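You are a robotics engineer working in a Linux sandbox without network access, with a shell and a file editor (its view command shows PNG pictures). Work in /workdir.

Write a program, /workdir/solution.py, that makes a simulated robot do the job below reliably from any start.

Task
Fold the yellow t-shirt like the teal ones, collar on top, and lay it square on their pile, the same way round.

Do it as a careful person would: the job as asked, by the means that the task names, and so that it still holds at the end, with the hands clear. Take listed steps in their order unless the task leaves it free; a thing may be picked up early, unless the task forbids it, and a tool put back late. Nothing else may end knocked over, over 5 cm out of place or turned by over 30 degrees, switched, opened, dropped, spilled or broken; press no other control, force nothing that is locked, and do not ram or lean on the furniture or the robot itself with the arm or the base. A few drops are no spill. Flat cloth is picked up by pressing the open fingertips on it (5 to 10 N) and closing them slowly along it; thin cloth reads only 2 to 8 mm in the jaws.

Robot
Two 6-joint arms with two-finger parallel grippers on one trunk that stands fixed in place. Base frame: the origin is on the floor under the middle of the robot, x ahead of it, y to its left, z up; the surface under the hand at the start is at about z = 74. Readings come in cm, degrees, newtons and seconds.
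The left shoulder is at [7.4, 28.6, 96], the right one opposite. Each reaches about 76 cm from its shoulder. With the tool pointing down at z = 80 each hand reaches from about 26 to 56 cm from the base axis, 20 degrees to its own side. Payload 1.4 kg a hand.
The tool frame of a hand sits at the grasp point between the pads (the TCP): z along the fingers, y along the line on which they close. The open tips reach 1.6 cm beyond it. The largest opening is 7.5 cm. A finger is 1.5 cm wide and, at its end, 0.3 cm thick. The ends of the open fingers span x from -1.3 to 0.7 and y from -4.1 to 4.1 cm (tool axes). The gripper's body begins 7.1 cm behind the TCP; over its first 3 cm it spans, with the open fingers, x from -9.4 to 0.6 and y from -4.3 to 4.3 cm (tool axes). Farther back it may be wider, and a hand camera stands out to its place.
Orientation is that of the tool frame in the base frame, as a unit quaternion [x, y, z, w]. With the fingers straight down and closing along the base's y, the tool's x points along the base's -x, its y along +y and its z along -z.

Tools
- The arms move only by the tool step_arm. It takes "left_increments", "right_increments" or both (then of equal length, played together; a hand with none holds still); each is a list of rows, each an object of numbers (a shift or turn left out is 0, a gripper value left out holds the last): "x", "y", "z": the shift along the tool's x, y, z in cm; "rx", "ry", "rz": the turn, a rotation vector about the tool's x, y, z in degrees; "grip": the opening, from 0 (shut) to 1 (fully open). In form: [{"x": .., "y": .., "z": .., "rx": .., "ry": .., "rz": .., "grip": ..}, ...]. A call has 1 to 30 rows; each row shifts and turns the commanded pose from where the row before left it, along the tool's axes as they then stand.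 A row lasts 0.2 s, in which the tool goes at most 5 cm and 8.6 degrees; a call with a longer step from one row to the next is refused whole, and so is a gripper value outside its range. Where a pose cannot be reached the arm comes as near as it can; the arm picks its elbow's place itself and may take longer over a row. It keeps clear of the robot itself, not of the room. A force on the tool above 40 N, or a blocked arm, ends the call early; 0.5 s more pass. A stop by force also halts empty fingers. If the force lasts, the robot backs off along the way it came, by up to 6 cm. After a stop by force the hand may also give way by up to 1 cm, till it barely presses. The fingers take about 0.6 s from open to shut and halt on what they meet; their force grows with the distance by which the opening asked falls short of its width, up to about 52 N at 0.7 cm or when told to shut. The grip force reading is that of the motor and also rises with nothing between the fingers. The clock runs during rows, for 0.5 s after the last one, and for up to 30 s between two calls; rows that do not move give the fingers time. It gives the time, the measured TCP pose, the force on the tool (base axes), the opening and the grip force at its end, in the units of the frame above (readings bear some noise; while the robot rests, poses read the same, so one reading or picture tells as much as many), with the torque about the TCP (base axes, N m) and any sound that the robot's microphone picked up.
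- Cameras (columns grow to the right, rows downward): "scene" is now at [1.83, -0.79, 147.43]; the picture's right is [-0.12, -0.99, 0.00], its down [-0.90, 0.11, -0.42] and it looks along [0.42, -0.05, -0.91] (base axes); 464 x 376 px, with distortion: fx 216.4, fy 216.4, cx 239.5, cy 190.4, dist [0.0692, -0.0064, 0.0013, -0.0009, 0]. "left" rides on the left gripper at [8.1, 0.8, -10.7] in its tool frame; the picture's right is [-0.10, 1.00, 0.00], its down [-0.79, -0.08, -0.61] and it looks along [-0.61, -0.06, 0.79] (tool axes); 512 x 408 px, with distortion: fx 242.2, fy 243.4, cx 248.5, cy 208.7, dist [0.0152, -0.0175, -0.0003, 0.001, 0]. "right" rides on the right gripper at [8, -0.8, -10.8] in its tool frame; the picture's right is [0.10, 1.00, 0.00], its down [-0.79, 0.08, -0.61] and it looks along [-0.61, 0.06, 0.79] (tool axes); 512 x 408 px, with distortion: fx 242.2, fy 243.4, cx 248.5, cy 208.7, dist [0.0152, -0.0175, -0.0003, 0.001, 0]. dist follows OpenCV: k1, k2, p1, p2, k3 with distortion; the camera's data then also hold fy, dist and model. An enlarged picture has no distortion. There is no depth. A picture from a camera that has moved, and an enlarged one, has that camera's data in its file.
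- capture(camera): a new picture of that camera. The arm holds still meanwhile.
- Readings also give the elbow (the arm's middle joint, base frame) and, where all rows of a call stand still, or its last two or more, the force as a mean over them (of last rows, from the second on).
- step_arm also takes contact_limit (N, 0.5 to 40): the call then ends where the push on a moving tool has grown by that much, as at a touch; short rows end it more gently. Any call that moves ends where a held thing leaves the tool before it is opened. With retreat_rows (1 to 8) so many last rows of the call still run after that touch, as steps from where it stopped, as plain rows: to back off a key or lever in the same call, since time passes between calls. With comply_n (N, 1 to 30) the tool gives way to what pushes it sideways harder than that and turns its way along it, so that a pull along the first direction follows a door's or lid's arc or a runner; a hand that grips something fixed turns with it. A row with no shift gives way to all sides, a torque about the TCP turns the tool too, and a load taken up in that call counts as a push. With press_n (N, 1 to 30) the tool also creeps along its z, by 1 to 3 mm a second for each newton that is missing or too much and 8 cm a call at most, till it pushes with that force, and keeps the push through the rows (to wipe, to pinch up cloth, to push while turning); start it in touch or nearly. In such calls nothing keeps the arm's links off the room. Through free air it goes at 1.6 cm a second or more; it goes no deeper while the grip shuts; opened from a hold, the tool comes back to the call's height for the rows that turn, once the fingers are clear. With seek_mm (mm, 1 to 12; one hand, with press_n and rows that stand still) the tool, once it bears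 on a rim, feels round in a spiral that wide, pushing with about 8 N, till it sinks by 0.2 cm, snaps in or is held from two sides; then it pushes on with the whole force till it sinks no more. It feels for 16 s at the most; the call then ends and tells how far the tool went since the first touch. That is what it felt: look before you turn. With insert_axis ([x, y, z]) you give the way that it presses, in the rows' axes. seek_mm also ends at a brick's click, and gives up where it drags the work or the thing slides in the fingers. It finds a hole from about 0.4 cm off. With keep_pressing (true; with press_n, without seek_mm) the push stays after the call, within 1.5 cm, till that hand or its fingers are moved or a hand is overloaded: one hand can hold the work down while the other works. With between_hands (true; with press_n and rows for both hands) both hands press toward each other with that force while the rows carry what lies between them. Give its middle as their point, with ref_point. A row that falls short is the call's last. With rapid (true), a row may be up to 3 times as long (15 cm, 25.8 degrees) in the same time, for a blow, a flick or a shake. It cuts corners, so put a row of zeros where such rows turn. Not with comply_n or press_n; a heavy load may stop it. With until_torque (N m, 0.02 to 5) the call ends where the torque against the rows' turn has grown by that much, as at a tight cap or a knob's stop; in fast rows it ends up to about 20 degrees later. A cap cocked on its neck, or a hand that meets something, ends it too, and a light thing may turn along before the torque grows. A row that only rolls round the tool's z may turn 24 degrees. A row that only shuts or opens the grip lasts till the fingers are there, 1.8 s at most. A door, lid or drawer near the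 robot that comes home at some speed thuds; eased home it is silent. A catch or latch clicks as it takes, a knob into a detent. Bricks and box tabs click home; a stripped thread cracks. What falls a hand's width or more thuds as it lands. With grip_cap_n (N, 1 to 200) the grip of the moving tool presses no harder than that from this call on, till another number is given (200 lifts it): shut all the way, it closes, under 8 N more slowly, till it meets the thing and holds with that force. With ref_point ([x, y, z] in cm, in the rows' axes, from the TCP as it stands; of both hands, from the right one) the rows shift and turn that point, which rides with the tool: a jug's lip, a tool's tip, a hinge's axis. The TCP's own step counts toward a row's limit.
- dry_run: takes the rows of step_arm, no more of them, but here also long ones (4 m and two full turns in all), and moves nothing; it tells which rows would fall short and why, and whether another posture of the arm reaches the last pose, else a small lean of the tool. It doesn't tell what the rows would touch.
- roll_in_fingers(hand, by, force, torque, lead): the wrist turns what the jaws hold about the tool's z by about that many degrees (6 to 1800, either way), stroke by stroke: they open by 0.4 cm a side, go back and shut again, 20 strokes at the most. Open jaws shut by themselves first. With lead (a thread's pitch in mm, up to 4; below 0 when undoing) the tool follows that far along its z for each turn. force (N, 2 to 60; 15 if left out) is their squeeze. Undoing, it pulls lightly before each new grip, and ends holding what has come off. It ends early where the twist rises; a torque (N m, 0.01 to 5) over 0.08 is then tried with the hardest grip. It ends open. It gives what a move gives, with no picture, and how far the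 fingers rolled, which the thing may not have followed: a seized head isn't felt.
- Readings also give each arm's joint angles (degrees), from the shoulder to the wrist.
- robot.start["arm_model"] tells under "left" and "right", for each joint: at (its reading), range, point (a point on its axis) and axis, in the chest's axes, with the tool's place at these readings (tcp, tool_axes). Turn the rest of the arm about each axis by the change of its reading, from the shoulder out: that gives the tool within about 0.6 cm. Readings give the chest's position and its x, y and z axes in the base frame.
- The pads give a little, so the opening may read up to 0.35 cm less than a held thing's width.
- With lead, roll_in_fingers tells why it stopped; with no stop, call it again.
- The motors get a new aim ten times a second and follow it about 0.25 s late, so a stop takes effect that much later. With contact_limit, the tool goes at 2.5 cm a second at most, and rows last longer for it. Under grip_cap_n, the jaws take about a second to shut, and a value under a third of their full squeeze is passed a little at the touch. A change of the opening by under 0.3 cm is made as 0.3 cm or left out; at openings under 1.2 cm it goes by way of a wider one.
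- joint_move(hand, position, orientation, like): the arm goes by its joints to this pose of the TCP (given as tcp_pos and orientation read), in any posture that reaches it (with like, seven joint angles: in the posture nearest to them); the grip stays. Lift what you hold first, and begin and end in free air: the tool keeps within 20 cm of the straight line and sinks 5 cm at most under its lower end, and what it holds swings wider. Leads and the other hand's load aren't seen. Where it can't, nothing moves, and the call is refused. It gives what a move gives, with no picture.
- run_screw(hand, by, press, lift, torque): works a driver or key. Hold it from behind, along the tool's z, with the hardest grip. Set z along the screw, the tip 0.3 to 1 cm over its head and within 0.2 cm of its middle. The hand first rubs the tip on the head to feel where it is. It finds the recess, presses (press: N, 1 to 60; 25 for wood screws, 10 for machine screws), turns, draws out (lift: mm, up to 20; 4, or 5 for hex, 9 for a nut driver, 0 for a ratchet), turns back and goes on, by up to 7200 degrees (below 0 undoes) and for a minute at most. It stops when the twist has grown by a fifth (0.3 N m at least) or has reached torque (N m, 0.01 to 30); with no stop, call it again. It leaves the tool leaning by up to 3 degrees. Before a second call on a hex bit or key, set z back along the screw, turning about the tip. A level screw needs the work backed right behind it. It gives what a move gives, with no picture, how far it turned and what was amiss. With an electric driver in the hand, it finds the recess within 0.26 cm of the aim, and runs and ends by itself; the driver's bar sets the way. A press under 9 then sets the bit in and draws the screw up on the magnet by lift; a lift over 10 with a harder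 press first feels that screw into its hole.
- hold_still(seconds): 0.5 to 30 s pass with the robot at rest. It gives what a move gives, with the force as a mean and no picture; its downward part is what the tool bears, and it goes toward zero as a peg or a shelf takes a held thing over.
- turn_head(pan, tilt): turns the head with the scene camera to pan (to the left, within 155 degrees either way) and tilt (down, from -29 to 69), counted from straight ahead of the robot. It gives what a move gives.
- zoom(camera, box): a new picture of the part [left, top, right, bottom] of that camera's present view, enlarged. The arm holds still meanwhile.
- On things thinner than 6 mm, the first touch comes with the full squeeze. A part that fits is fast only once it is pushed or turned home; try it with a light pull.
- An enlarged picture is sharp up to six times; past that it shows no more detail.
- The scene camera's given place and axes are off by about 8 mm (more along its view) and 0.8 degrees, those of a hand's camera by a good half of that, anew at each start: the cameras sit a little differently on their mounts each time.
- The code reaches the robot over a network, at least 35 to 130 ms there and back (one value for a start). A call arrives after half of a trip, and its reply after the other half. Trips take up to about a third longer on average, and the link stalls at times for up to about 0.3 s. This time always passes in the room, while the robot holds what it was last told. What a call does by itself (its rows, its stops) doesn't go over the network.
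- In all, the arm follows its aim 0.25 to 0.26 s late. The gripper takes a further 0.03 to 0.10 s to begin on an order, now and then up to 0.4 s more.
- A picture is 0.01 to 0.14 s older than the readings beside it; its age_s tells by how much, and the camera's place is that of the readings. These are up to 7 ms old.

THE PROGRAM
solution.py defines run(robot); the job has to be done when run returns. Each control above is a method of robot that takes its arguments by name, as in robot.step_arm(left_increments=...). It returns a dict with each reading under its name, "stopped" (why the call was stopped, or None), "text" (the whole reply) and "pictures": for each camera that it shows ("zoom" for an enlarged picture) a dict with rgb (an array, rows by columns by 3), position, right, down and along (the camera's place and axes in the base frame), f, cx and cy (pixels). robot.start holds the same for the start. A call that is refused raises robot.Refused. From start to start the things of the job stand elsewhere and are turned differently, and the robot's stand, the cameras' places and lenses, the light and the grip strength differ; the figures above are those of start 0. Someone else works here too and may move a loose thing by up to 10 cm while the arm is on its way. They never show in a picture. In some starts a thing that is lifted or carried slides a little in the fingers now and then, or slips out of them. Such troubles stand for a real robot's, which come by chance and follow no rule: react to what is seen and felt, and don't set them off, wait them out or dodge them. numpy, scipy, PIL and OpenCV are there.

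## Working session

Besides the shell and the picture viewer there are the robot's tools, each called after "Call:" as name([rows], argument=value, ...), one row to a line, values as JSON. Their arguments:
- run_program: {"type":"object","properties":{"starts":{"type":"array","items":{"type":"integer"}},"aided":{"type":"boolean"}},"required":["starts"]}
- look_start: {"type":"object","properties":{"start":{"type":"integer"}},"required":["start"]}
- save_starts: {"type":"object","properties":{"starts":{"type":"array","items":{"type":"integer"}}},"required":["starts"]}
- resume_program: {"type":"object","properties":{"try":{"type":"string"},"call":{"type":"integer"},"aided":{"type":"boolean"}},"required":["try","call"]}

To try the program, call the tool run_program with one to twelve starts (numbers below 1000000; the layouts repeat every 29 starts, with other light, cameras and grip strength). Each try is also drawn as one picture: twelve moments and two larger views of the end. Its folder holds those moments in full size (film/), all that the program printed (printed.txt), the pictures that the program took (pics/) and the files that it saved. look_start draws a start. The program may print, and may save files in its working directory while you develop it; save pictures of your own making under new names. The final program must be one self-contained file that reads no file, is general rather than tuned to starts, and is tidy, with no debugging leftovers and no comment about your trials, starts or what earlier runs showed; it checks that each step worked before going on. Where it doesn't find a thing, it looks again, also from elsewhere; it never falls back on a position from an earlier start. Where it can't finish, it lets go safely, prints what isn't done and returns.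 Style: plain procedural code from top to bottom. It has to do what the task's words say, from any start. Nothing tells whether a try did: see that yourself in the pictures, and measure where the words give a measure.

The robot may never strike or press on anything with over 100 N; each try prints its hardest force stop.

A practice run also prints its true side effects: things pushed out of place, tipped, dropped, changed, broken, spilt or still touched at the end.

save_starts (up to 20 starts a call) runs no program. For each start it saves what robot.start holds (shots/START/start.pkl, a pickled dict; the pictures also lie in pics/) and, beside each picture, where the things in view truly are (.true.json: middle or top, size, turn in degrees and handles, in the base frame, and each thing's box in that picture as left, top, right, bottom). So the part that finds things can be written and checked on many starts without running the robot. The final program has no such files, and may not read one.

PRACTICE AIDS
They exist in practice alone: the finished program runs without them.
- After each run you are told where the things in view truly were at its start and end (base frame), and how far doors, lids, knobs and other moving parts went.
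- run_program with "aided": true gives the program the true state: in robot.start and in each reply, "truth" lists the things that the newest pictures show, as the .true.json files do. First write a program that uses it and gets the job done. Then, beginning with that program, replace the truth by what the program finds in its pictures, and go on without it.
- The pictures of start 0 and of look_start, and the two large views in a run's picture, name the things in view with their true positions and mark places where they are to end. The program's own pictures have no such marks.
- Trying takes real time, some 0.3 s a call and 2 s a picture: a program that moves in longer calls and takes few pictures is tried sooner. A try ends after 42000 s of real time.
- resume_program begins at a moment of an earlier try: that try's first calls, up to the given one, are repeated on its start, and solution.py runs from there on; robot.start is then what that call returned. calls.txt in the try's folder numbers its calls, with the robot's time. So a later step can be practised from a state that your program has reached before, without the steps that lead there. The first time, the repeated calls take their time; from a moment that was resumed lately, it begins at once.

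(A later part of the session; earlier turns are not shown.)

Call:
run_program(starts=[0], aided=true)

```text
start 0: the program crashed; ended at 3 s after 5 calls; force stops 0; side effects: none; picture: runs/004_start0/film.png
truly, at the start (base frame, cm): yellow t-shirt middle [38.7, -2.0, 74.2], its own corners (two of the hem, then the upper outer ends) [[19.0, -18.1, 74.2], [17.4, 11.9, 74.2], [47.5, 21.5, 74.3], [50.0, -24.4, 74.3]], the middle of its top edge [56.7, -1.0, 74.2], 100% lying open; folded teal t-shirt middle [31.7, -46.2, 77.0], turned -122.0 degrees; folded teal t-shirt middle [30.9, -45.1, 75.0], turned -125.0 degrees
truly, at the end (base frame, cm): yellow t-shirt middle [38.7, -2.0, 74.2], its own corners (two of the hem, then the upper outer ends) [[19.0, -18.1, 74.2], [17.4, 11.9, 74.2], [47.5, 21.5, 74.3], [50.0, -24.4, 74.3]], the middle of its top edge [56.7, -1.0, 74.2], 100% lying open; folded teal t-shirt middle [31.7, -46.2, 77.0], turned -122.0 degrees; folded teal t-shirt middle [30.9, -45.1, 75.0], turned -125.0 degrees
74.3]], 'lies_open': 1.0, 'neck': [56.7, -1.0, 74.2]}, {'name': 'folded teal t-shirt', 'centre': [31.7, -46.2, 77.0], 'size': [18.0, 19.9, 2.0], 'yaw': -122.0, 'tilt': 0, 'foot_top_z': [76.0, 78.1]}, {'name': 'folded teal t-shirt', 'centre': [30.9, -45.1, 75.0], 'size': [18.0, 19.9, 2.0], 'yaw': -125.0, 'tilt': 0, 'foot_top_z': [73.7, 76.2]}]
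7.232814788818359 clock: 3.0
left_tcp_pos: [24.9, 39.96, 99.72]
left_orientation: [0.002, 1.0, 0.001, 0.0]
left_wrist_force: [-0.5, -0.7, -1.1]
left_wrist_torque: [0.0, -0.02, -0.02]
left_finger_gap: 7.5
left_finger_force: 0.0
left_joint angles: [-23.1, -4.0, 0.0, 104.5, 79.5, 90.1, -23.2]
left_elbow: [6.1, 30.1, 122.3]
right_tcp_pos: [22.01, -44.04, 92.21]
right_orientation: [0.001, 1.0, 0.0, -0.002]
right_wrist_force: [-0.5, -0.2, 0.5]
right_wrist_torque: [-0.01, 0.05, -0.05]
right_finger_gap: 7.5
right_finger_force: 0.0
right_joint angles: [-34.5, -3.5, 0.0, 121.4, 62.3, 90.2, -34.3]
right_elbow: [6.3, -30.2, 122.41]
left joints allow a turn about the tool's z of: [100.0, -150.0]
right joints allow a turn about the tool's z of: [170.0, -80.0]
chest position: [-0.01, 0.01, 96.01]
chest axes: [[1.0, 0.0, 0.0], [0.0, 1.0, 0.0], [0.0, 0.0, 1.0]]
head pan, tilt: [-7.0, 65.2] dict_keys(['stopped', 'text', 'clock', 'left_tcp_pos', 'left_orientation', 'left_wrist_force', 'left_wrist_torque', 'left_finger_gap', 'left_finger_force', 'left_joint angles', 'left_elbow', 'right_tcp_pos', 'right_orientation', 'right_wrist_force', 'right_wrist_torque', 'right_finger_gap', 'right_finger_force', 'right_joint angles', 'right_elbow', "left joints allow a turn about the tool's z of", "right joints allow a turn about the tool's z of", 'chest position', 'chest axes', 'head pan, tilt', 'truth', 'pictures']) dict_keys([])
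1.0270991325378418 taken
2.93 times; it has an f, cx and cy of its own {'position': array([  1.83,  -0.79, 147.43]), 'right': array([-0.122 , -0.9925,  0.    ]), 'down': array([-0.901 ,  0.1108, -0.4194]), 'along': array([ 0.4163, -0.0512, -0.9078]), 'f': 633.7, 'cx': 258.7, 'cy': 205.8, 'age_s': 0.022} (380, 464, 3)
Traceback (most recent call last):
  File "solution.py", line 21, in run
    R=Rot.from_quat(r[h+'_orientation']).as_matrix()
                    ~^^^^^^^^^^^^^^^^^^
KeyError: 'left_orientation'
```

```bash
cd /workdir && ls -R runs/004_start0 && cat runs/004_start0/calls.txt && python3 -c "
from PIL import Image
import glob
f=sorted(glob.glob('runs/004_start0/pics/*.png'))[-4:]
W=Image.new('RGB',(2048,1632))
for i,p in enumerate(f):
    im=Image.open(p); W.paste(im.resize((im.width*2,im.height*2),Image.LANCZOS),(1024*(i%2),816*(i//2)))
W.save('pics/a.png')"
```

```text
runs/004_start0:
calls.txt
film
film.png
pics
printed.txt
solution.py

runs/004_start0/film:
00_0s.png
01_0s.png
02_0s.png
03_3s.png
04_3s.png
05_3s.png
06_3s.png
07_3s.png
08_3s.png
09_3s.png
10_3s.png
11_3s.png

runs/004_start0/pics:
000_left.json
000_left.png
000_right.json
000_right.png
000_scene.json
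000_scene.png
002_scene.json
002_scene.png
003_right.json
003_right.png
004_zoom.json
004_zoom.png
005_zoom.json
005_zoom.png
1 3.0 s step_arm
2 3.0 s capture
3 3.1 s capture
4 3.1 s zoom
5 3.2 s zoom
```

View /workdir/pics/a.png

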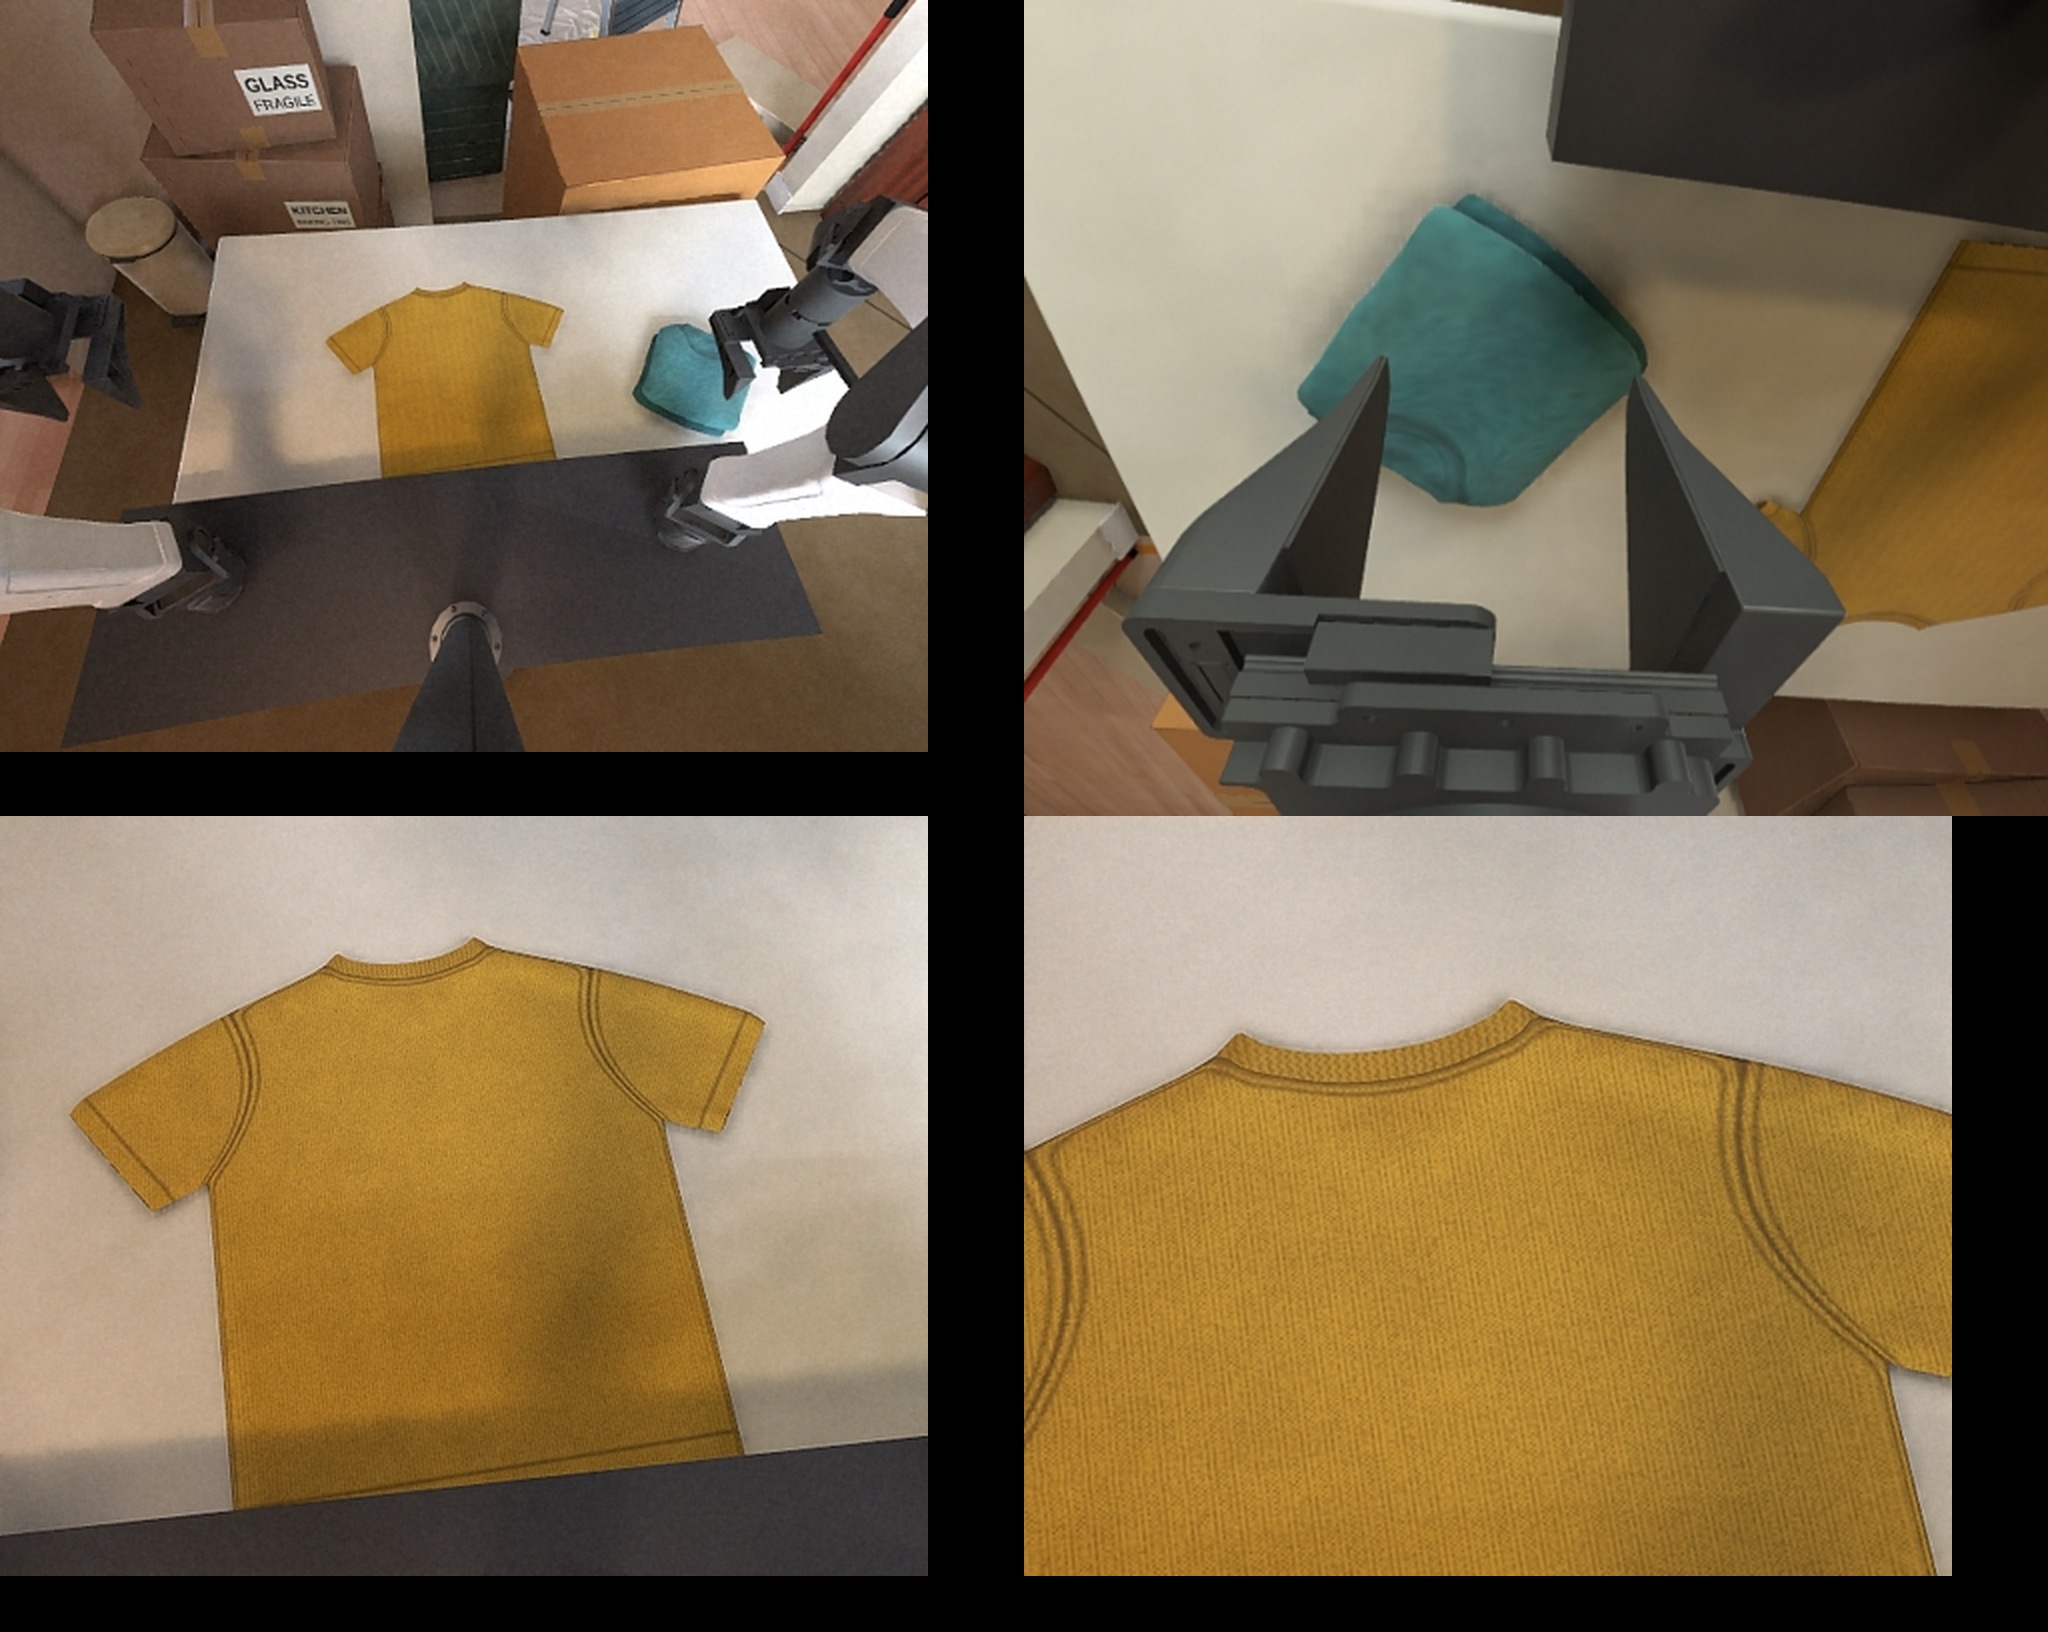

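View /workdir/runs/004_start0/film.png

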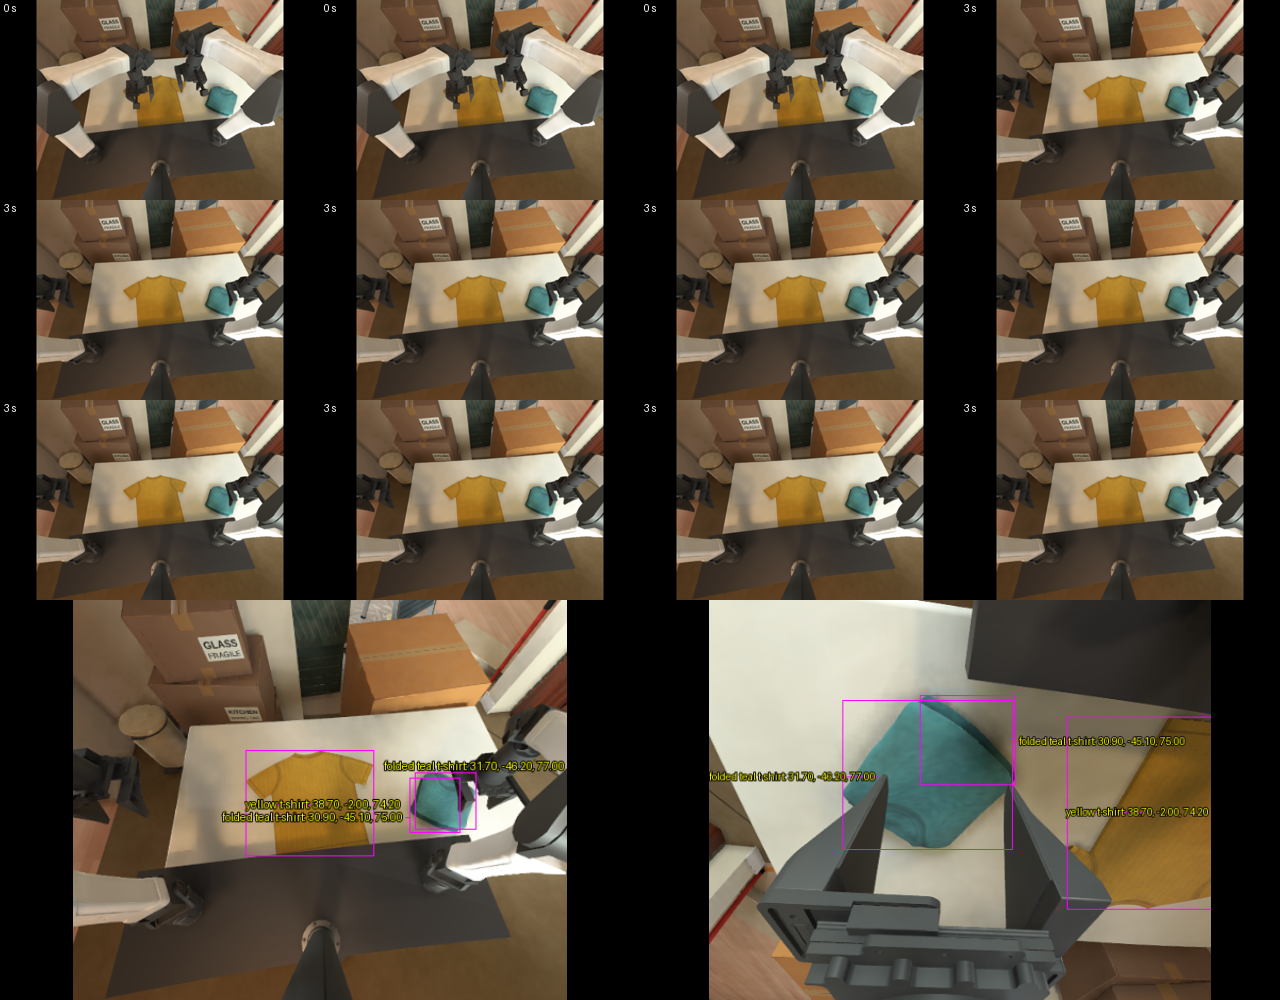

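```bash
mkdir -p /workdir/dev && cd /workdir && cat > dev/lib0.py <<'E'
import numpy as np, time, cv2, pickle
from scipy.spatial.transform import Rotation as Rot
HANDS=('left','right')
DOWN=np.diag([-1.,1.,-1.])
S={}
def rz(a): return Rot.from_euler('z',a,degrees=True).as_matrix()
def unit(a): return np.array([np.cos(np.radians(a)),np.sin(np.radians(a)),0.])
def tool(yaw=0,lean=0,toward=0):
    return Rot.from_rotvec(np.radians(lean)*unit(toward-90)).as_matrix()@rz(yaw)@DOWN
def meas(h):
    r=S['r']; return np.array(r[h+'_tcp_pos'],float),Rot.from_quat(r[h+'_orientation']).as_matrix()
def sync(*hs):
    for h in hs or HANDS: S[h]=meas(h)
def init(robot):
    S['robot']=robot; S['r']=robot.start; S['t0']=time.time()
    if 'left_tcp_pos' not in S['r']: S['r']=robot.hold_still(seconds=0.5)
    sync()
def log(tag,hs=HANDS):
    r=S['r']
    for h in hs:
        p,R=meas(h)
        print('%5.0f %5.1f'%(time.time()-S['t0'],r['clock']),tag,h[0],p,'err',(p-S[h][0]).round(2),'%.1fdeg'%np.degrees(Rot.from_matrix(R.T@S[h][1]).magnitude()),'F',r[h+'_wrist_force'],'gap',r[h+'_finger_gap'],r[h+'_finger_force'],r['stopped'] or '')
    known=('clock','left','right','chest','head')
    for l in r['text'].split('\n'):
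        if not l.startswith(known): print('     >',l)
def play(paths,tag='',**kw):
    n=len(next(iter(paths.values())))
    for i in range(0,n,30):
        a={}
        for h,path in paths.items():
            p,R=S[h]; rows=[]
            for q,Q,g in path[i:i+30]:
                d=R.T@(q-p); w=np.degrees(Rot.from_matrix(R.T@Q).as_rotvec())
                row=dict(zip(('x','y','z','rx','ry','rz'),map(float,[*d,*w])))
                if g is not None: row['grip']=float(g)
                rows.append(row); p,R=np.array(q,float),Q
            a[h+'_increments']=rows; S[h]=(p,R)
        S['r']=S['robot'].step_arm(**a,**kw)
        log(tag,list(paths))
        if S['r']['stopped']:
            sync(*paths); return False
    return True
def seg(a,b,n,g=None):
    w=Rot.from_matrix(a[1].T@b[1]).as_rotvec()
    return [(a[0]+(np.array(b[0])-a[0])*t,a[1]@Rot.from_rotvec(w*t).as_matrix(),g) for t in np.arange(1,n+1)/n]
def move(goals,step=4.,grip=None,tag='move',**kw):
    goals={h:(np.array(g[0],float),S[h][1] if g[1] is None else g[1]) for h,g in goals.items()}
    n=max(max(np.linalg.norm(g[0]-S[h][0])/step,np.degrees(Rot.from_matrix(S[h][1].T@g[1]).magnitude())/8.3) for h,g in goals.items())
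    n=max(1,int(np.ceil(n)))
    return play({h:seg(S[h],g,n,grip) for h,g in goals.items()},tag,**kw)
def shift(hs,d,**kw): return move({h:(S[h][0]+d,None) for h in hs},**kw)
def grip(hs,vals,**kw): return play({h:[(*S[h],g) for g in vals] for h in hs},'grip',**kw)
def zoom(box): return S['robot'].zoom(camera='scene',box=box)
def cap(c): return S['robot'].capture(camera=c)
def truth():
    for t in S['r'].get('truth',[]):
        if 'yellow' in t['name']: print('   truth',{k:v for k,v in t.items() if k not in('name','corners')}); return t
E
cat > dev/sheet.py <<'E'
import sys,glob
from PIL import Image,ImageDraw
d=sys.argv[1]; cols=int(sys.argv[2]) if len(sys.argv)>2 else 4
lo=int(sys.argv[3]) if len(sys.argv)>3 else 1; hi=int(sys.argv[4]) if len(sys.argv)>4 else 9999
if not d.startswith('runs'): d=sorted(glob.glob('runs/*'))[-1] if d=='last' else glob.glob('runs/%03d_*'%int(d))[0]
f=[p for p in sorted(glob.glob(d+'/pics/*.png')) if lo<=int(p.split('/')[-1].split('_')[0])<=hi]
w=1920//cols; h=w*408//512
W=Image.new('RGB',(w*cols,h*((len(f)+cols-1)//cols)))
for i,p in enumerate(f):
    im=Image.open(p).convert('RGB'); s=min(w/im.width,h/im.height)
    im=im.resize((int(im.width*s),int(im.height*s)),Image.LANCZOS); ImageDraw.Draw(im).text((3,3),p.split('/')[-1],fill=(255,0,0))
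    W.paste(im,(w*(i%cols),h*(i//cols)))
W.save('pics/a.png'); print(d,len(f))
E
cat > dev/e1.py <<'E'
def run(robot):
    init(robot)
    R=['right']
    move({'right':([47,-20,80],tool(0)),'left':([42,12,84],tool(-90,50,-90))},grip=0.55)
    cap('right');cap('left')
    shift(R,[0,0,-6],step=0.5,contact_limit=5)
    grip(R,[.55]*5,press_n=7)
    cap('right')
    grip(R,list(np.linspace(.55,0,10))+[0,0],press_n=7)
    cap('right');cap('left')
    sync('right')
    shift(R,[0,1,6],step=1)
    cap('right');cap('left')
    shift(R,[0,10,5],step=1.5)
    cap('left'); zoom([150,120,310,250])
    move({'left':([40,25,84],None)})
    shift(R,[0,10,-4],step=1.5)
    shift(R,[0,2,-5],step=1.5)
    cap('left'); zoom([150,120,310,250])
    grip(R,[.4,.4])
    shift(R,[0,0,8],step=2)
    move({'right':([35,-35,92],None)})
    cap('left'); zoom([150,120,310,250]); truth()
E
cat dev/lib0.py dev/e1.py > solution.py
```

```text
(no output)
```

Call:
run_program(starts=[0], aided=true)

```text
start 0: the program ran to its end; ended at 26 s after 25 calls; force stops 0; side effects: none; picture: runs/005_start0/film.png
truly, at the start (base frame, cm): yellow t-shirt middle [38.7, -2.0, 74.2], its own corners (two of the hem, then the upper outer ends) [[19.0, -18.1, 74.2], [17.4, 11.9, 74.2], [47.5, 21.5, 74.3], [50.0, -24.4, 74.3]], the middle of its top edge [56.7, -1.0, 74.2], 100% lying open; folded teal t-shirt middle [31.7, -46.2, 77.0], turned -122.0 degrees; folded teal t-shirt middle [30.9, -45.1, 75.0], turned -125.0 degrees
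truly, at the end (base frame, cm): yellow t-shirt middle [39.9, -0.7, 74.8], its own corners (two of the hem, then the upper outer ends) [[23.7, -15.9, 75.9], [18.3, 9.7, 74.2], [48.9, 19.6, 74.2], [50.9, -3.6, 75.6]], the middle of its top edge [56.8, -3.4, 74.2], 76% lying open; folded teal t-shirt middle [31.7, -46.2, 77.0], turned -122.0 degrees; folded teal t-shirt middle [30.9, -45.1, 75.0], turned -125.0 degrees
    6   3.2 move r [ 47.07 -20.04  80.12] err [ 0.07 -0.04  0.12] 0.4deg F [-2.6, -0.9, 0.3] gap 4.09 0.0 
    6   3.2 move l [42.05 11.88 83.85] err [ 0.05 -0.12 -0.15] 0.3deg F [-1.2, -0.3, 0.0] gap 4.09 0.0 
   23   6.1 move r [ 47.07 -19.94  75.87] err [0.07 0.06 1.87] 0.3deg F [-0.5, 0.4, 1.6] gap 4.09 0.1 stopped in row 11 (right hand): the force on the tool changed by as much as was asked; the commanded pose now lies on the row's line, as far along as the tool got
     > stopped in row 11 (right hand): the force on the tool changed by as much as was asked; the commanded pose now lies on the row's line, as far along as the tool got
   42   7.6 grip r [ 47.03 -19.96  75.72] err [-0.04 -0.02 -0.15] 0.1deg F [-1.1, -1.3, 7.3] gap 4.09 0.1 
  104  12.4 grip r [ 46.93 -19.79  75.69] err [-0.14  0.15 -0.18] 1.0deg F [2.2, 0.5, 7.1] gap 0.27 51.8 
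  133  14.5 move r [ 46.83 -18.86  81.15] err [-0.1  -0.07 -0.54] 0.3deg F [0.1, 0.3, -0.8] gap 0.27 52.0 
  160  16.7 move r [46.85 -8.62 86.12] err [-0.08  0.17 -0.57] 0.4deg F [-2.0, -1.6, -1.8] gap 0.27 52.3 
  181  18.2 move l [40.2  24.73 83.93] err [ 0.2  -0.27 -0.07] 0.5deg F [-1.2, -0.2, -0.3] gap 4.09 0.0 
  199  19.5 move r [47.93 -3.5  83.63] err [ 1.   -4.71  0.94] 2.8deg F [-1.2, -1.3, 0.1] gap 0.27 51.8 
  220  20.9 move r [46.44 -2.47 78.78] err [-0.49 -5.68  1.09] 1.3deg F [0.1, -1.0, -1.8] gap 0.27 52.1 
  241  22.1 grip r [47.02 -2.25 79.19] err [ 0.09 -5.46  1.5 ] 0.8deg F [-0.2, 0.0, 0.5] gap 2.98 0.1 
  252  22.9 move r [46.99 -2.23 80.09] err [ 0.06 -5.44 -5.6 ] 0.9deg F [-1.1, 0.1, 0.8] gap 2.98 0.2 
  273  25.7 move r [ 34.68 -40.4   86.23] err [-0.32 -5.4  -5.77] 1.2deg F [1.3, -0.9, -0.9] gap 2.98 0.1 
   truth {'centre': [39.9, -0.7, 74.8], 'top_z': 78.7, 'own_corners': [[23.7, -15.9, 75.9], [18.3, 9.7, 74.2], [48.9, 19.6, 74.2], [50.9, -3.6, 75.6]], 'lies_open': 0.76, 'neck': [56.8, -3.4, 74.2]}
```

```bash
cd /workdir && python3 dev/sheet.py last && cat $(ls -d runs/* | tail -1)/printed.txt
```

```text
runs/005_start0 13
    6   3.2 move r [ 47.07 -20.04  80.12] err [ 0.07 -0.04  0.12] 0.4deg F [-2.6, -0.9, 0.3] gap 4.09 0.0 
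    6   3.2 move l [42.05 11.88 83.85] err [ 0.05 -0.12 -0.15] 0.3deg F [-1.2, -0.3, 0.0] gap 4.09 0.0 
   23   6.1 move r [ 47.07 -19.94  75.87] err [0.07 0.06 1.87] 0.3deg F [-0.5, 0.4, 1.6] gap 4.09 0.1 stopped in row 11 (right hand): the force on the tool changed by as much as was asked; the commanded pose now lies on the row's line, as far along as the tool got
     > stopped in row 11 (right hand): the force on the tool changed by as much as was asked; the commanded pose now lies on the row's line, as far along as the tool got
   42   7.6 grip r [ 47.03 -19.96  75.72] err [-0.04 -0.02 -0.15] 0.1deg F [-1.1, -1.3, 7.3] gap 4.09 0.1 
  104  12.4 grip r [ 46.93 -19.79  75.69] err [-0.14  0.15 -0.18] 1.0deg F [2.2, 0.5, 7.1] gap 0.27 51.8 
  133  14.5 move r [ 46.83 -18.86  81.15] err [-0.1  -0.07 -0.54] 0.3deg F [0.1, 0.3, -0.8] gap 0.27 52.0 
  160  16.7 move r [46.85 -8.62 86.12] err [-0.08  0.17 -0.57] 0.4deg F [-2.0, -1.6, -1.8] gap 0.27 52.3 
  181  18.2 move l [40.2  24.73 83.93] err [ 0.2  -0.27 -0.07] 0.5deg F [-1.2, -0.2, -0.3] gap 4.09 0.0 
  199  19.5 move r [47.93 -3.5  83.63] err [ 1.   -4.71  0.94] 2.8deg F [-1.2, -1.3, 0.1] gap 0.27 51.8 
  220  20.9 move r [46.44 -2.47 78.78] err [-0.49 -5.68  1.09] 1.3deg F [0.1, -1.0, -1.8] gap 0.27 52.1 
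  241  22.1 grip r [47.02 -2.25 79.19] err [ 0.09 -5.46  1.5 ] 0.8deg F [-0.2, 0.0, 0.5] gap 2.98 0.1 
  252  22.9 move r [46.99 -2.23 80.09] err [ 0.06 -5.44 -5.6 ] 0.9deg F [-1.1, 0.1, 0.8] gap 2.98 0.2 
  273  25.7 move r [ 34.68 -40.4   86.23] err [-0.32 -5.4  -5.77] 1.2deg F [1.3, -0.9, -0.9] gap 2.98 0.1 
   truth {'centre': [39.9, -0.7, 74.8], 'top_z': 78.7, 'own_corners': [[23.7, -15.9, 75.9], [18.3, 9.7, 74.2], [48.9, 19.6, 74.2], [50.9, -3.6, 75.6]], 'lies_open': 0.76, 'neck': [56.8, -3.4, 74.2]}
```

View /workdir/pics/a.png

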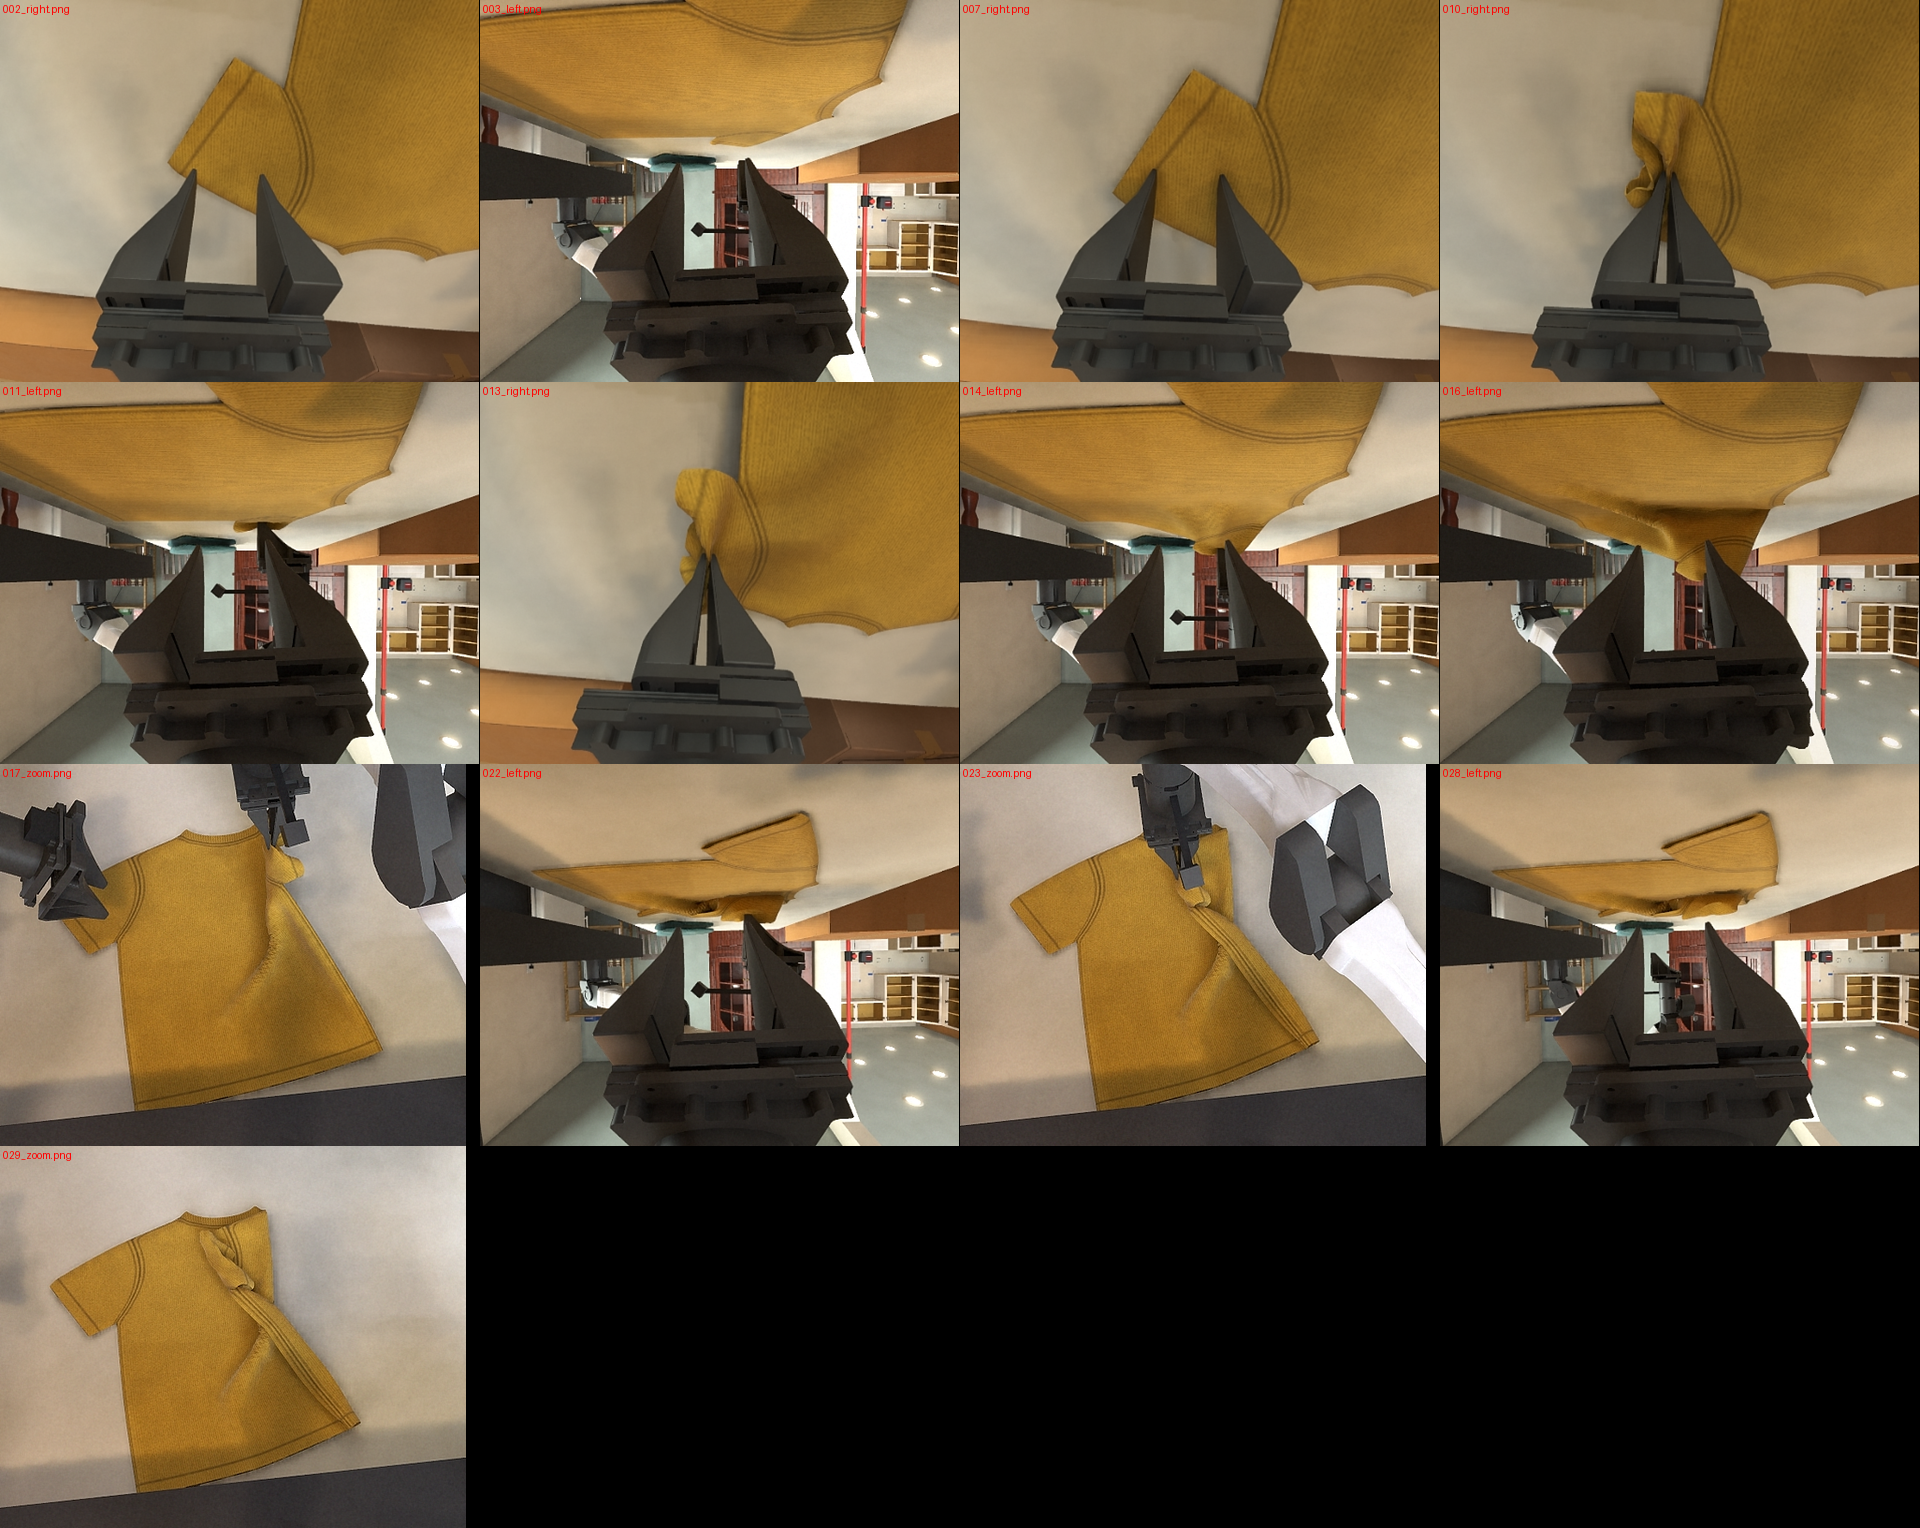

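```bash
cd /workdir && which gcc g++ cc clang rustc tcc; python3 -c "
import importlib
for m in ['numba','torch','jax','mujoco','matplotlib','skimage','sklearn','cffi','warp','taichi']:
    try: importlib.import_module(m); print(m,'yes')
    except Exception as e: print(m,'no')
import cv2,scipy,numpy; print(cv2.__version__,scipy.__version__,numpy.__version__)"
cat > dev/kin.py <<'E'
def joints(h,p,R):
    s=1 if h=='left' else -1
    W=np.asarray(p,float)-R@[4.41,0,16.64]
    B=np.array([6,30.*s,96]); v=W-B
    az=np.degrees(np.arctan2(v[1],v[0])); e=unit(az); n=unit(az+90)
    z=R[:,2]; d=z-n*(z@n); d/=np.linalg.norm(d)
    lean=np.degrees(np.arctan2(d@e,-d[2]))
    P=W-7.39*d; Sh=B+2*e; r=(P-Sh)@e; hh=P[2]-96; D=np.hypot(r,hh)
    L1,L2=26.4,25.22
    a=np.degrees(np.arccos(np.clip((L1*L1+D*D-L2*L2)/(2*L1*D),-1,1)))
    b=np.degrees(np.arccos(np.clip((L2*L2+D*D-L1*L1)/(2*L2*D),-1,1)))
    el=np.degrees(np.arctan2(hh,r))
    j2=90-el-a; j3=103.75-(el-b)-j2; j4=180-lean-j2-j3
    j5=90+s*np.degrees(np.arcsin(z@n))
    f=np.cross(d,n); g=np.cross(-z,f)
    j6=s*np.degrees(np.arctan2(-R[:,0]@g,-R[:,0]@f))
    E=Sh+L1*(e*np.sin(np.radians(j2))+np.array([0,0,np.cos(np.radians(j2))]))
    return np.array([-s*az,j2,j3,j4,j5,j6]),L1+L2-D,(Sh,E,P,W)
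E
cat > dev/t1.py <<'E'
exec(open('dev/lib0.py').read()); exec(open('dev/kin.py').read())
import json
for s in [0,1,4,14]:
    d=pickle.load(open(f'shots/{s}/start.pkl','rb'))
    for h in HANDS:
        q,m,pts=joints(h,d[h+'_tcp_pos'],Rot.from_quat(d[h+'_orientation']).as_matrix())
        print(q.round(1),d[h+'_joint angles'],pts[1].round(1),d[h+'_elbow'],d['arm_model'][h]['point'][0])
def project(pic,P):
    v=np.asarray(P,float)-pic['position']; z=v@pic['along']; x=v@pic['right']/z; y=v@pic['down']/z
    if 'dist' in pic:
        k1,k2,p1,p2,k3=pic['dist']; r=x*x+y*y; k=1+r*(k1+r*(k2+r*k3))
        x,y=x*k+2*p1*x*y+p2*(r+2*x*x),y*k+p1*(r+2*y*y)+2*p2*x*y
    return np.stack([pic['cx']+pic['f']*x,pic['cy']+pic.get('fy',pic['f'])*y],-1)
ims=[]
for s in range(29):
    d=pickle.load(open(f'shots/{s}/start.pkl','rb')); pic=d['pictures']['scene']
    print(s,pic['position'],pic['f'],pic['cx'],pic['cy'],pic['dist'][:2],d['head pan, tilt'],d['chest position'],d['left_tcp_pos'],d['right_tcp_pos'])
    X,Y=np.meshgrid(90-np.arange(270)/3,60-np.arange(420)/3,indexing='ij')
    uv=project(pic,np.stack([X,Y,X*0+74],-1)).astype('f4')
    im=cv2.remap(pic['rgb'],uv[...,0],uv[...,1],cv2.INTER_LINEAR)
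    im[::30,::3]=(255,0,0); im[::3,::30]=(255,0,0); cv2.putText(im,str(s),(5,20),0,.7,(0,255,0),2); ims.append(im)
ims+= [im*0]*3
cv2.imwrite('pics/a.png',np.vstack([np.hstack(ims[i:i+4]) for i in range(0,32,4)])[...,::-1])
E
python3 dev/t1.py
```

```text
numba no
torch no
jax no
mujoco yes
matplotlib no
skimage no
sklearn no
cffi no
warp no
taichi no
4.12.0 1.16.1 2.3.5
[44.4 18.  89.9 71.9 89.7 44.2] [44.4, 17.9, 0.0, 90.0, 71.9, 89.7, 44.2] [ 13.3  22.9 121.1] [13.19, 22.89, 121.11] [6.0, 30.0, -4.09]
[25.   5.5 94.3 80.  89.7 25. ] [25.1, 5.6, 0.0, 94.2, 80.1, 89.8, 25.1] [ 10.1 -28.1 122.3] [10.09, -28.1, 122.31] [6.0, -30.0, -4.09]
[40.3  9.8 85.3 84.7 89.7 40.1] [40.3, 9.8, 0.0, 85.3, 84.7, 89.7, 40.2] [ 11.   25.8 122. ] [11.0, 25.8, 121.98] [6.0, 30.0, -4.09]
[40.6 10.4 83.9 85.4 89.8 40.6] [40.6, 10.4, 0.0, 83.9, 85.3, 89.8, 40.6] [ 11.1 -25.6 122. ] [11.11, -25.6, 122.0] [6.0, -30.0, -4.09]
[30.3 14.8 82.  83.  89.7 30. ] [30.3, 14.8, 0.0, 82.0, 83.0, 89.7, 30.1] [ 13.6  25.6 121.5] [13.61, 25.61, 121.49] [6.0, 30.0, -4.09]
[31.5 16.7 91.6 71.6 89.8 31.3] [31.5, 16.6, 0.0, 91.7, 71.6, 89.8, 31.3] [ 14.2 -25.  121.3] [14.08, -24.99, 121.29] [6.0, -30.0, -4.09]
[45.7 20.5 86.4 72.7 89.7 45.4] [45.7, 20.5, 0.0, 86.5, 72.7, 89.7, 45.6] [ 13.9  21.9 120.7] [13.91, 21.9, 120.7] [6.0, 30.0, -4.09]
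[ 4.5 18.8 88.8 72.1 89.8  4.5] [4.5, 18.8, 0.0, 88.9, 72.1, 89.8, 4.5] [ 16.5 -29.2 121. ] [16.39, -29.19, 121.01] [6.0, -30.0, -4.09]
0 [  1.83  -0.79 147.43] 216.4 239.5 190.4 [ 0.0692 -0.0064] [-7.0, 65.2] [-0.01, 0.01, 96.01] [26.8, 5.19, 95.26] [28.55, -17.35, 99.99]
1 [  2.56  -1.06 148.1 ] 187.0 239.5 190.4 [ 0.0692 -0.0064] [-8.4, 59.6] [0.0, 0.0, 95.99] [25.56, 9.57, 101.75] [25.69, -9.27, 102.06]
2 [  2.01  -0.94 147.59] 229.3 239.5 190.4 [ 0.0692 -0.0064] [-8.1, 63.8] [-0.01, -0.01, 96.0] [27.2, 3.11, 95.26] [33.85, -20.26, 97.32]
3 [  1.85   1.87 147.62] 178.5 239.5 190.4 [ 0.0692 -0.0064] [16.2, 63.6] [0.01, 0.01, 96.0] [30.75, 12.94, 98.03] [25.67, -9.27, 100.92]
4 [  1.26   1.82 147.16] 178.3 239.5 190.4 [ 0.0692 -0.0064] [17.3, 67.6] [-0.0, -0.0, 96.0] [30.8, 12.88, 100.53] [31.22, -11.82, 95.26]
5 [  1.96   0.5  147.51] 178.6 239.5 190.4 [ 0.0692 -0.0064] [4.3, 64.5] [-0.01, -0.01, 96.0] [31.21, 11.81, 95.27] [34.88, -18.53, 95.28]
6 [  2.09  -0.67 147.62] 175.3 239.5 190.4 [ 0.0692 -0.0064] [-5.7, 63.5] [-0.01, -0.02, 96.0] [26.73, 5.56, 95.27] [28.28, -17.8, 100.84]
7 [  1.45  -0.57 147.11] 194.6 239.5 190.4 [ 0.0692 -0.0064] [-5.4, 68.1] [-0.0, -0.01, 96.0] [34.78, 18.53, 95.27] [36.13, -15.94, 95.26]
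8 [  1.43   2.31 147.4 ] 176.9 239.5 190.4 [ 0.0692 -0.0064] [21.0, 65.4] [-0.01, 0.01, 95.99] [34.2, 19.72, 95.26] [31.97, -9.56, 95.27]
9 [  1.09   1.83 147.04] 182.5 239.5 190.4 [ 0.0692 -0.0064] [17.8, 68.8] [0.0, 0.01, 96.0] [30.82, 13.04, 95.25] [32.63, -7.36, 95.26]
10 [  2.26  -0.61 147.77] 204.4 239.5 190.4 [ 0.0692 -0.0064] [-5.1, 62.3] [0.01, -0.0, 96.0] [26.73, 5.48, 95.26] [33.05, -21.68, 95.24]
11 [  2.73   0.47 148.2 ] 167.5 239.5 190.4 [ 0.0692 -0.0064] [3.7, 58.8] [-0.01, -0.0, 96.0] [29.8, 14.95, 98.63] [25.91, -8.43, 101.67]
12 [2.4200e+00 8.0000e-02 1.4789e+02] 194.4 239.5 190.4 [ 0.0692 -0.0064] [0.7, 61.3] [0.01, -0.0, 96.01] [32.54, 7.54, 95.28] [36.23, -24.3, 95.26]
13 [  1.76  -1.59 147.49] 191.8 239.5 190.4 [ 0.0692 -0.0064] [-14.0, 64.7] [0.01, -0.01, 96.0] [27.11, 3.69, 95.23] [35.19, -23.82, 95.24]
14 [  1.62  -2.38 147.57] 183.9 239.5 190.4 [ 0.0692 -0.0064] [-20.9, 63.9] [-0.0, -0.0, 95.99] [27.08, 3.79, 95.28] [37.24, -27.15, 95.25]
15 [  1.42  -1.6  147.23] 181.9 239.5 190.4 [ 0.0692 -0.0064] [-14.9, 67.0] [0.01, -0.01, 96.01] [27.29, 2.34, 95.24] [33.14, -35.15, 95.21]
16 [  1.7    0.64 147.31] 201.7 239.5 190.4 [ 0.0692 -0.0064] [5.7, 66.3] [-0.0, -0.01, 96.0] [36.72, 26.39, 95.27] [26.96, -4.49, 95.25]
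17 [  1.99   1.11 147.6 ] 194.4 239.5 190.4 [ 0.0692 -0.0064] [9.5, 63.8] [0.01, -0.01, 96.01] [34.15, 20.0, 95.25] [30.68, -13.21, 100.9]
18 [  1.02   2.19 147.08] 187.6 239.5 190.4 [ 0.0692 -0.0064] [21.2, 68.3] [-0.01, 0.01, 95.98] [36.28, 21.4, 95.25] [27.19, -3.18, 95.25]
19 [  2.06  -1.19 147.66] 190.5 239.5 190.4 [ 0.0692 -0.0064] [-10.1, 63.2] [0.02, -0.01, 96.01] [26.73, 6.04, 100.5] [31.92, -23.19, 102.2]
20 [  1.74  -1.47 147.45] 186.8 239.5 190.4 [ 0.0692 -0.0064] [-13.0, 65.0] [-0.02, 0.01, 95.98] [27.05, 3.74, 95.28] [30.53, -25.04, 97.95]
21 [  1.93  -1.23 147.55] 213.9 239.5 190.4 [ 0.0692 -0.0064] [-10.7, 64.1] [-0.03, -0.02, 96.0] [27.4, 0.07, 95.25] [30.59, -24.97, 97.78]
22 [  1.74   1.28 147.42] 183.2 239.5 190.4 [ 0.0692 -0.0064] [11.4, 65.3] [-0.02, -0.0, 96.0] [35.86, 16.72, 95.26] [26.49, -7.06, 99.36]
23 [  1.77  -1.26 147.44] 168.0 239.5 190.4 [ 0.0692 -0.0064] [-11.2, 65.1] [0.02, 0.01, 95.99] [25.91, 8.78, 99.67] [34.95, -18.28, 95.29]
24 [  1.38   2.18 147.33] 210.3 239.5 190.4 [ 0.0692 -0.0064] [20.0, 66.0] [0.0, -0.0, 96.0] [33.4, 21.04, 95.26] [32.06, -9.47, 95.28]
25 [  2.42   1.47 148.03] 189.8 239.5 190.4 [ 0.0692 -0.0064] [11.8, 60.2] [-0.0, -0.0, 96.0] [29.15, 16.23, 100.13] [25.5, -9.88, 101.06]
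26 [  1.25   1.82 147.15] 227.3 239.5 190.4 [ 0.0692 -0.0064] [17.3, 67.7] [0.01, 0.0, 96.03] [36.21, 15.66, 95.27] [31.78, -10.16, 95.26]
27 [  2.35  -0.62 147.84] 198.7 239.5 190.4 [ 0.0692 -0.0064] [-5.1, 61.6] [0.01, -0.01, 96.0] [32.13, 8.97, 95.24] [25.46, -9.82, 101.11]
28 [2.0000e+00 1.3000e-01 1.4752e+02] 233.0 239.5 190.4 [ 0.0692 -0.0064] [1.1, 64.4] [-0.01, -0.01, 95.99] [31.0, 12.44, 95.28] [34.58, -19.02, 95.26]which: no gcc in (/usr/local/sbin:/usr/local/bin:/usr/sbin:/usr/bin:/sbin:/bin)
which: no g++ in (/usr/local/sbin:/usr/local/bin:/usr/sbin:/usr/bin:/sbin:/bin)
which: no cc in (/usr/local/sbin:/usr/local/bin:/usr/sbin:/usr/bin:/sbin:/bin)
which: no clang in (/usr/local/sbin:/usr/local/bin:/usr/sbin:/usr/bin:/sbin:/bin)
which: no rustc in (/usr/local/sbin:/usr/local/bin:/usr/sbin:/usr/bin:/sbin:/bin)
which: no tcc in (/usr/local/sbin:/usr/local/bin:/usr/sbin:/usr/bin:/sbin:/bin)
```

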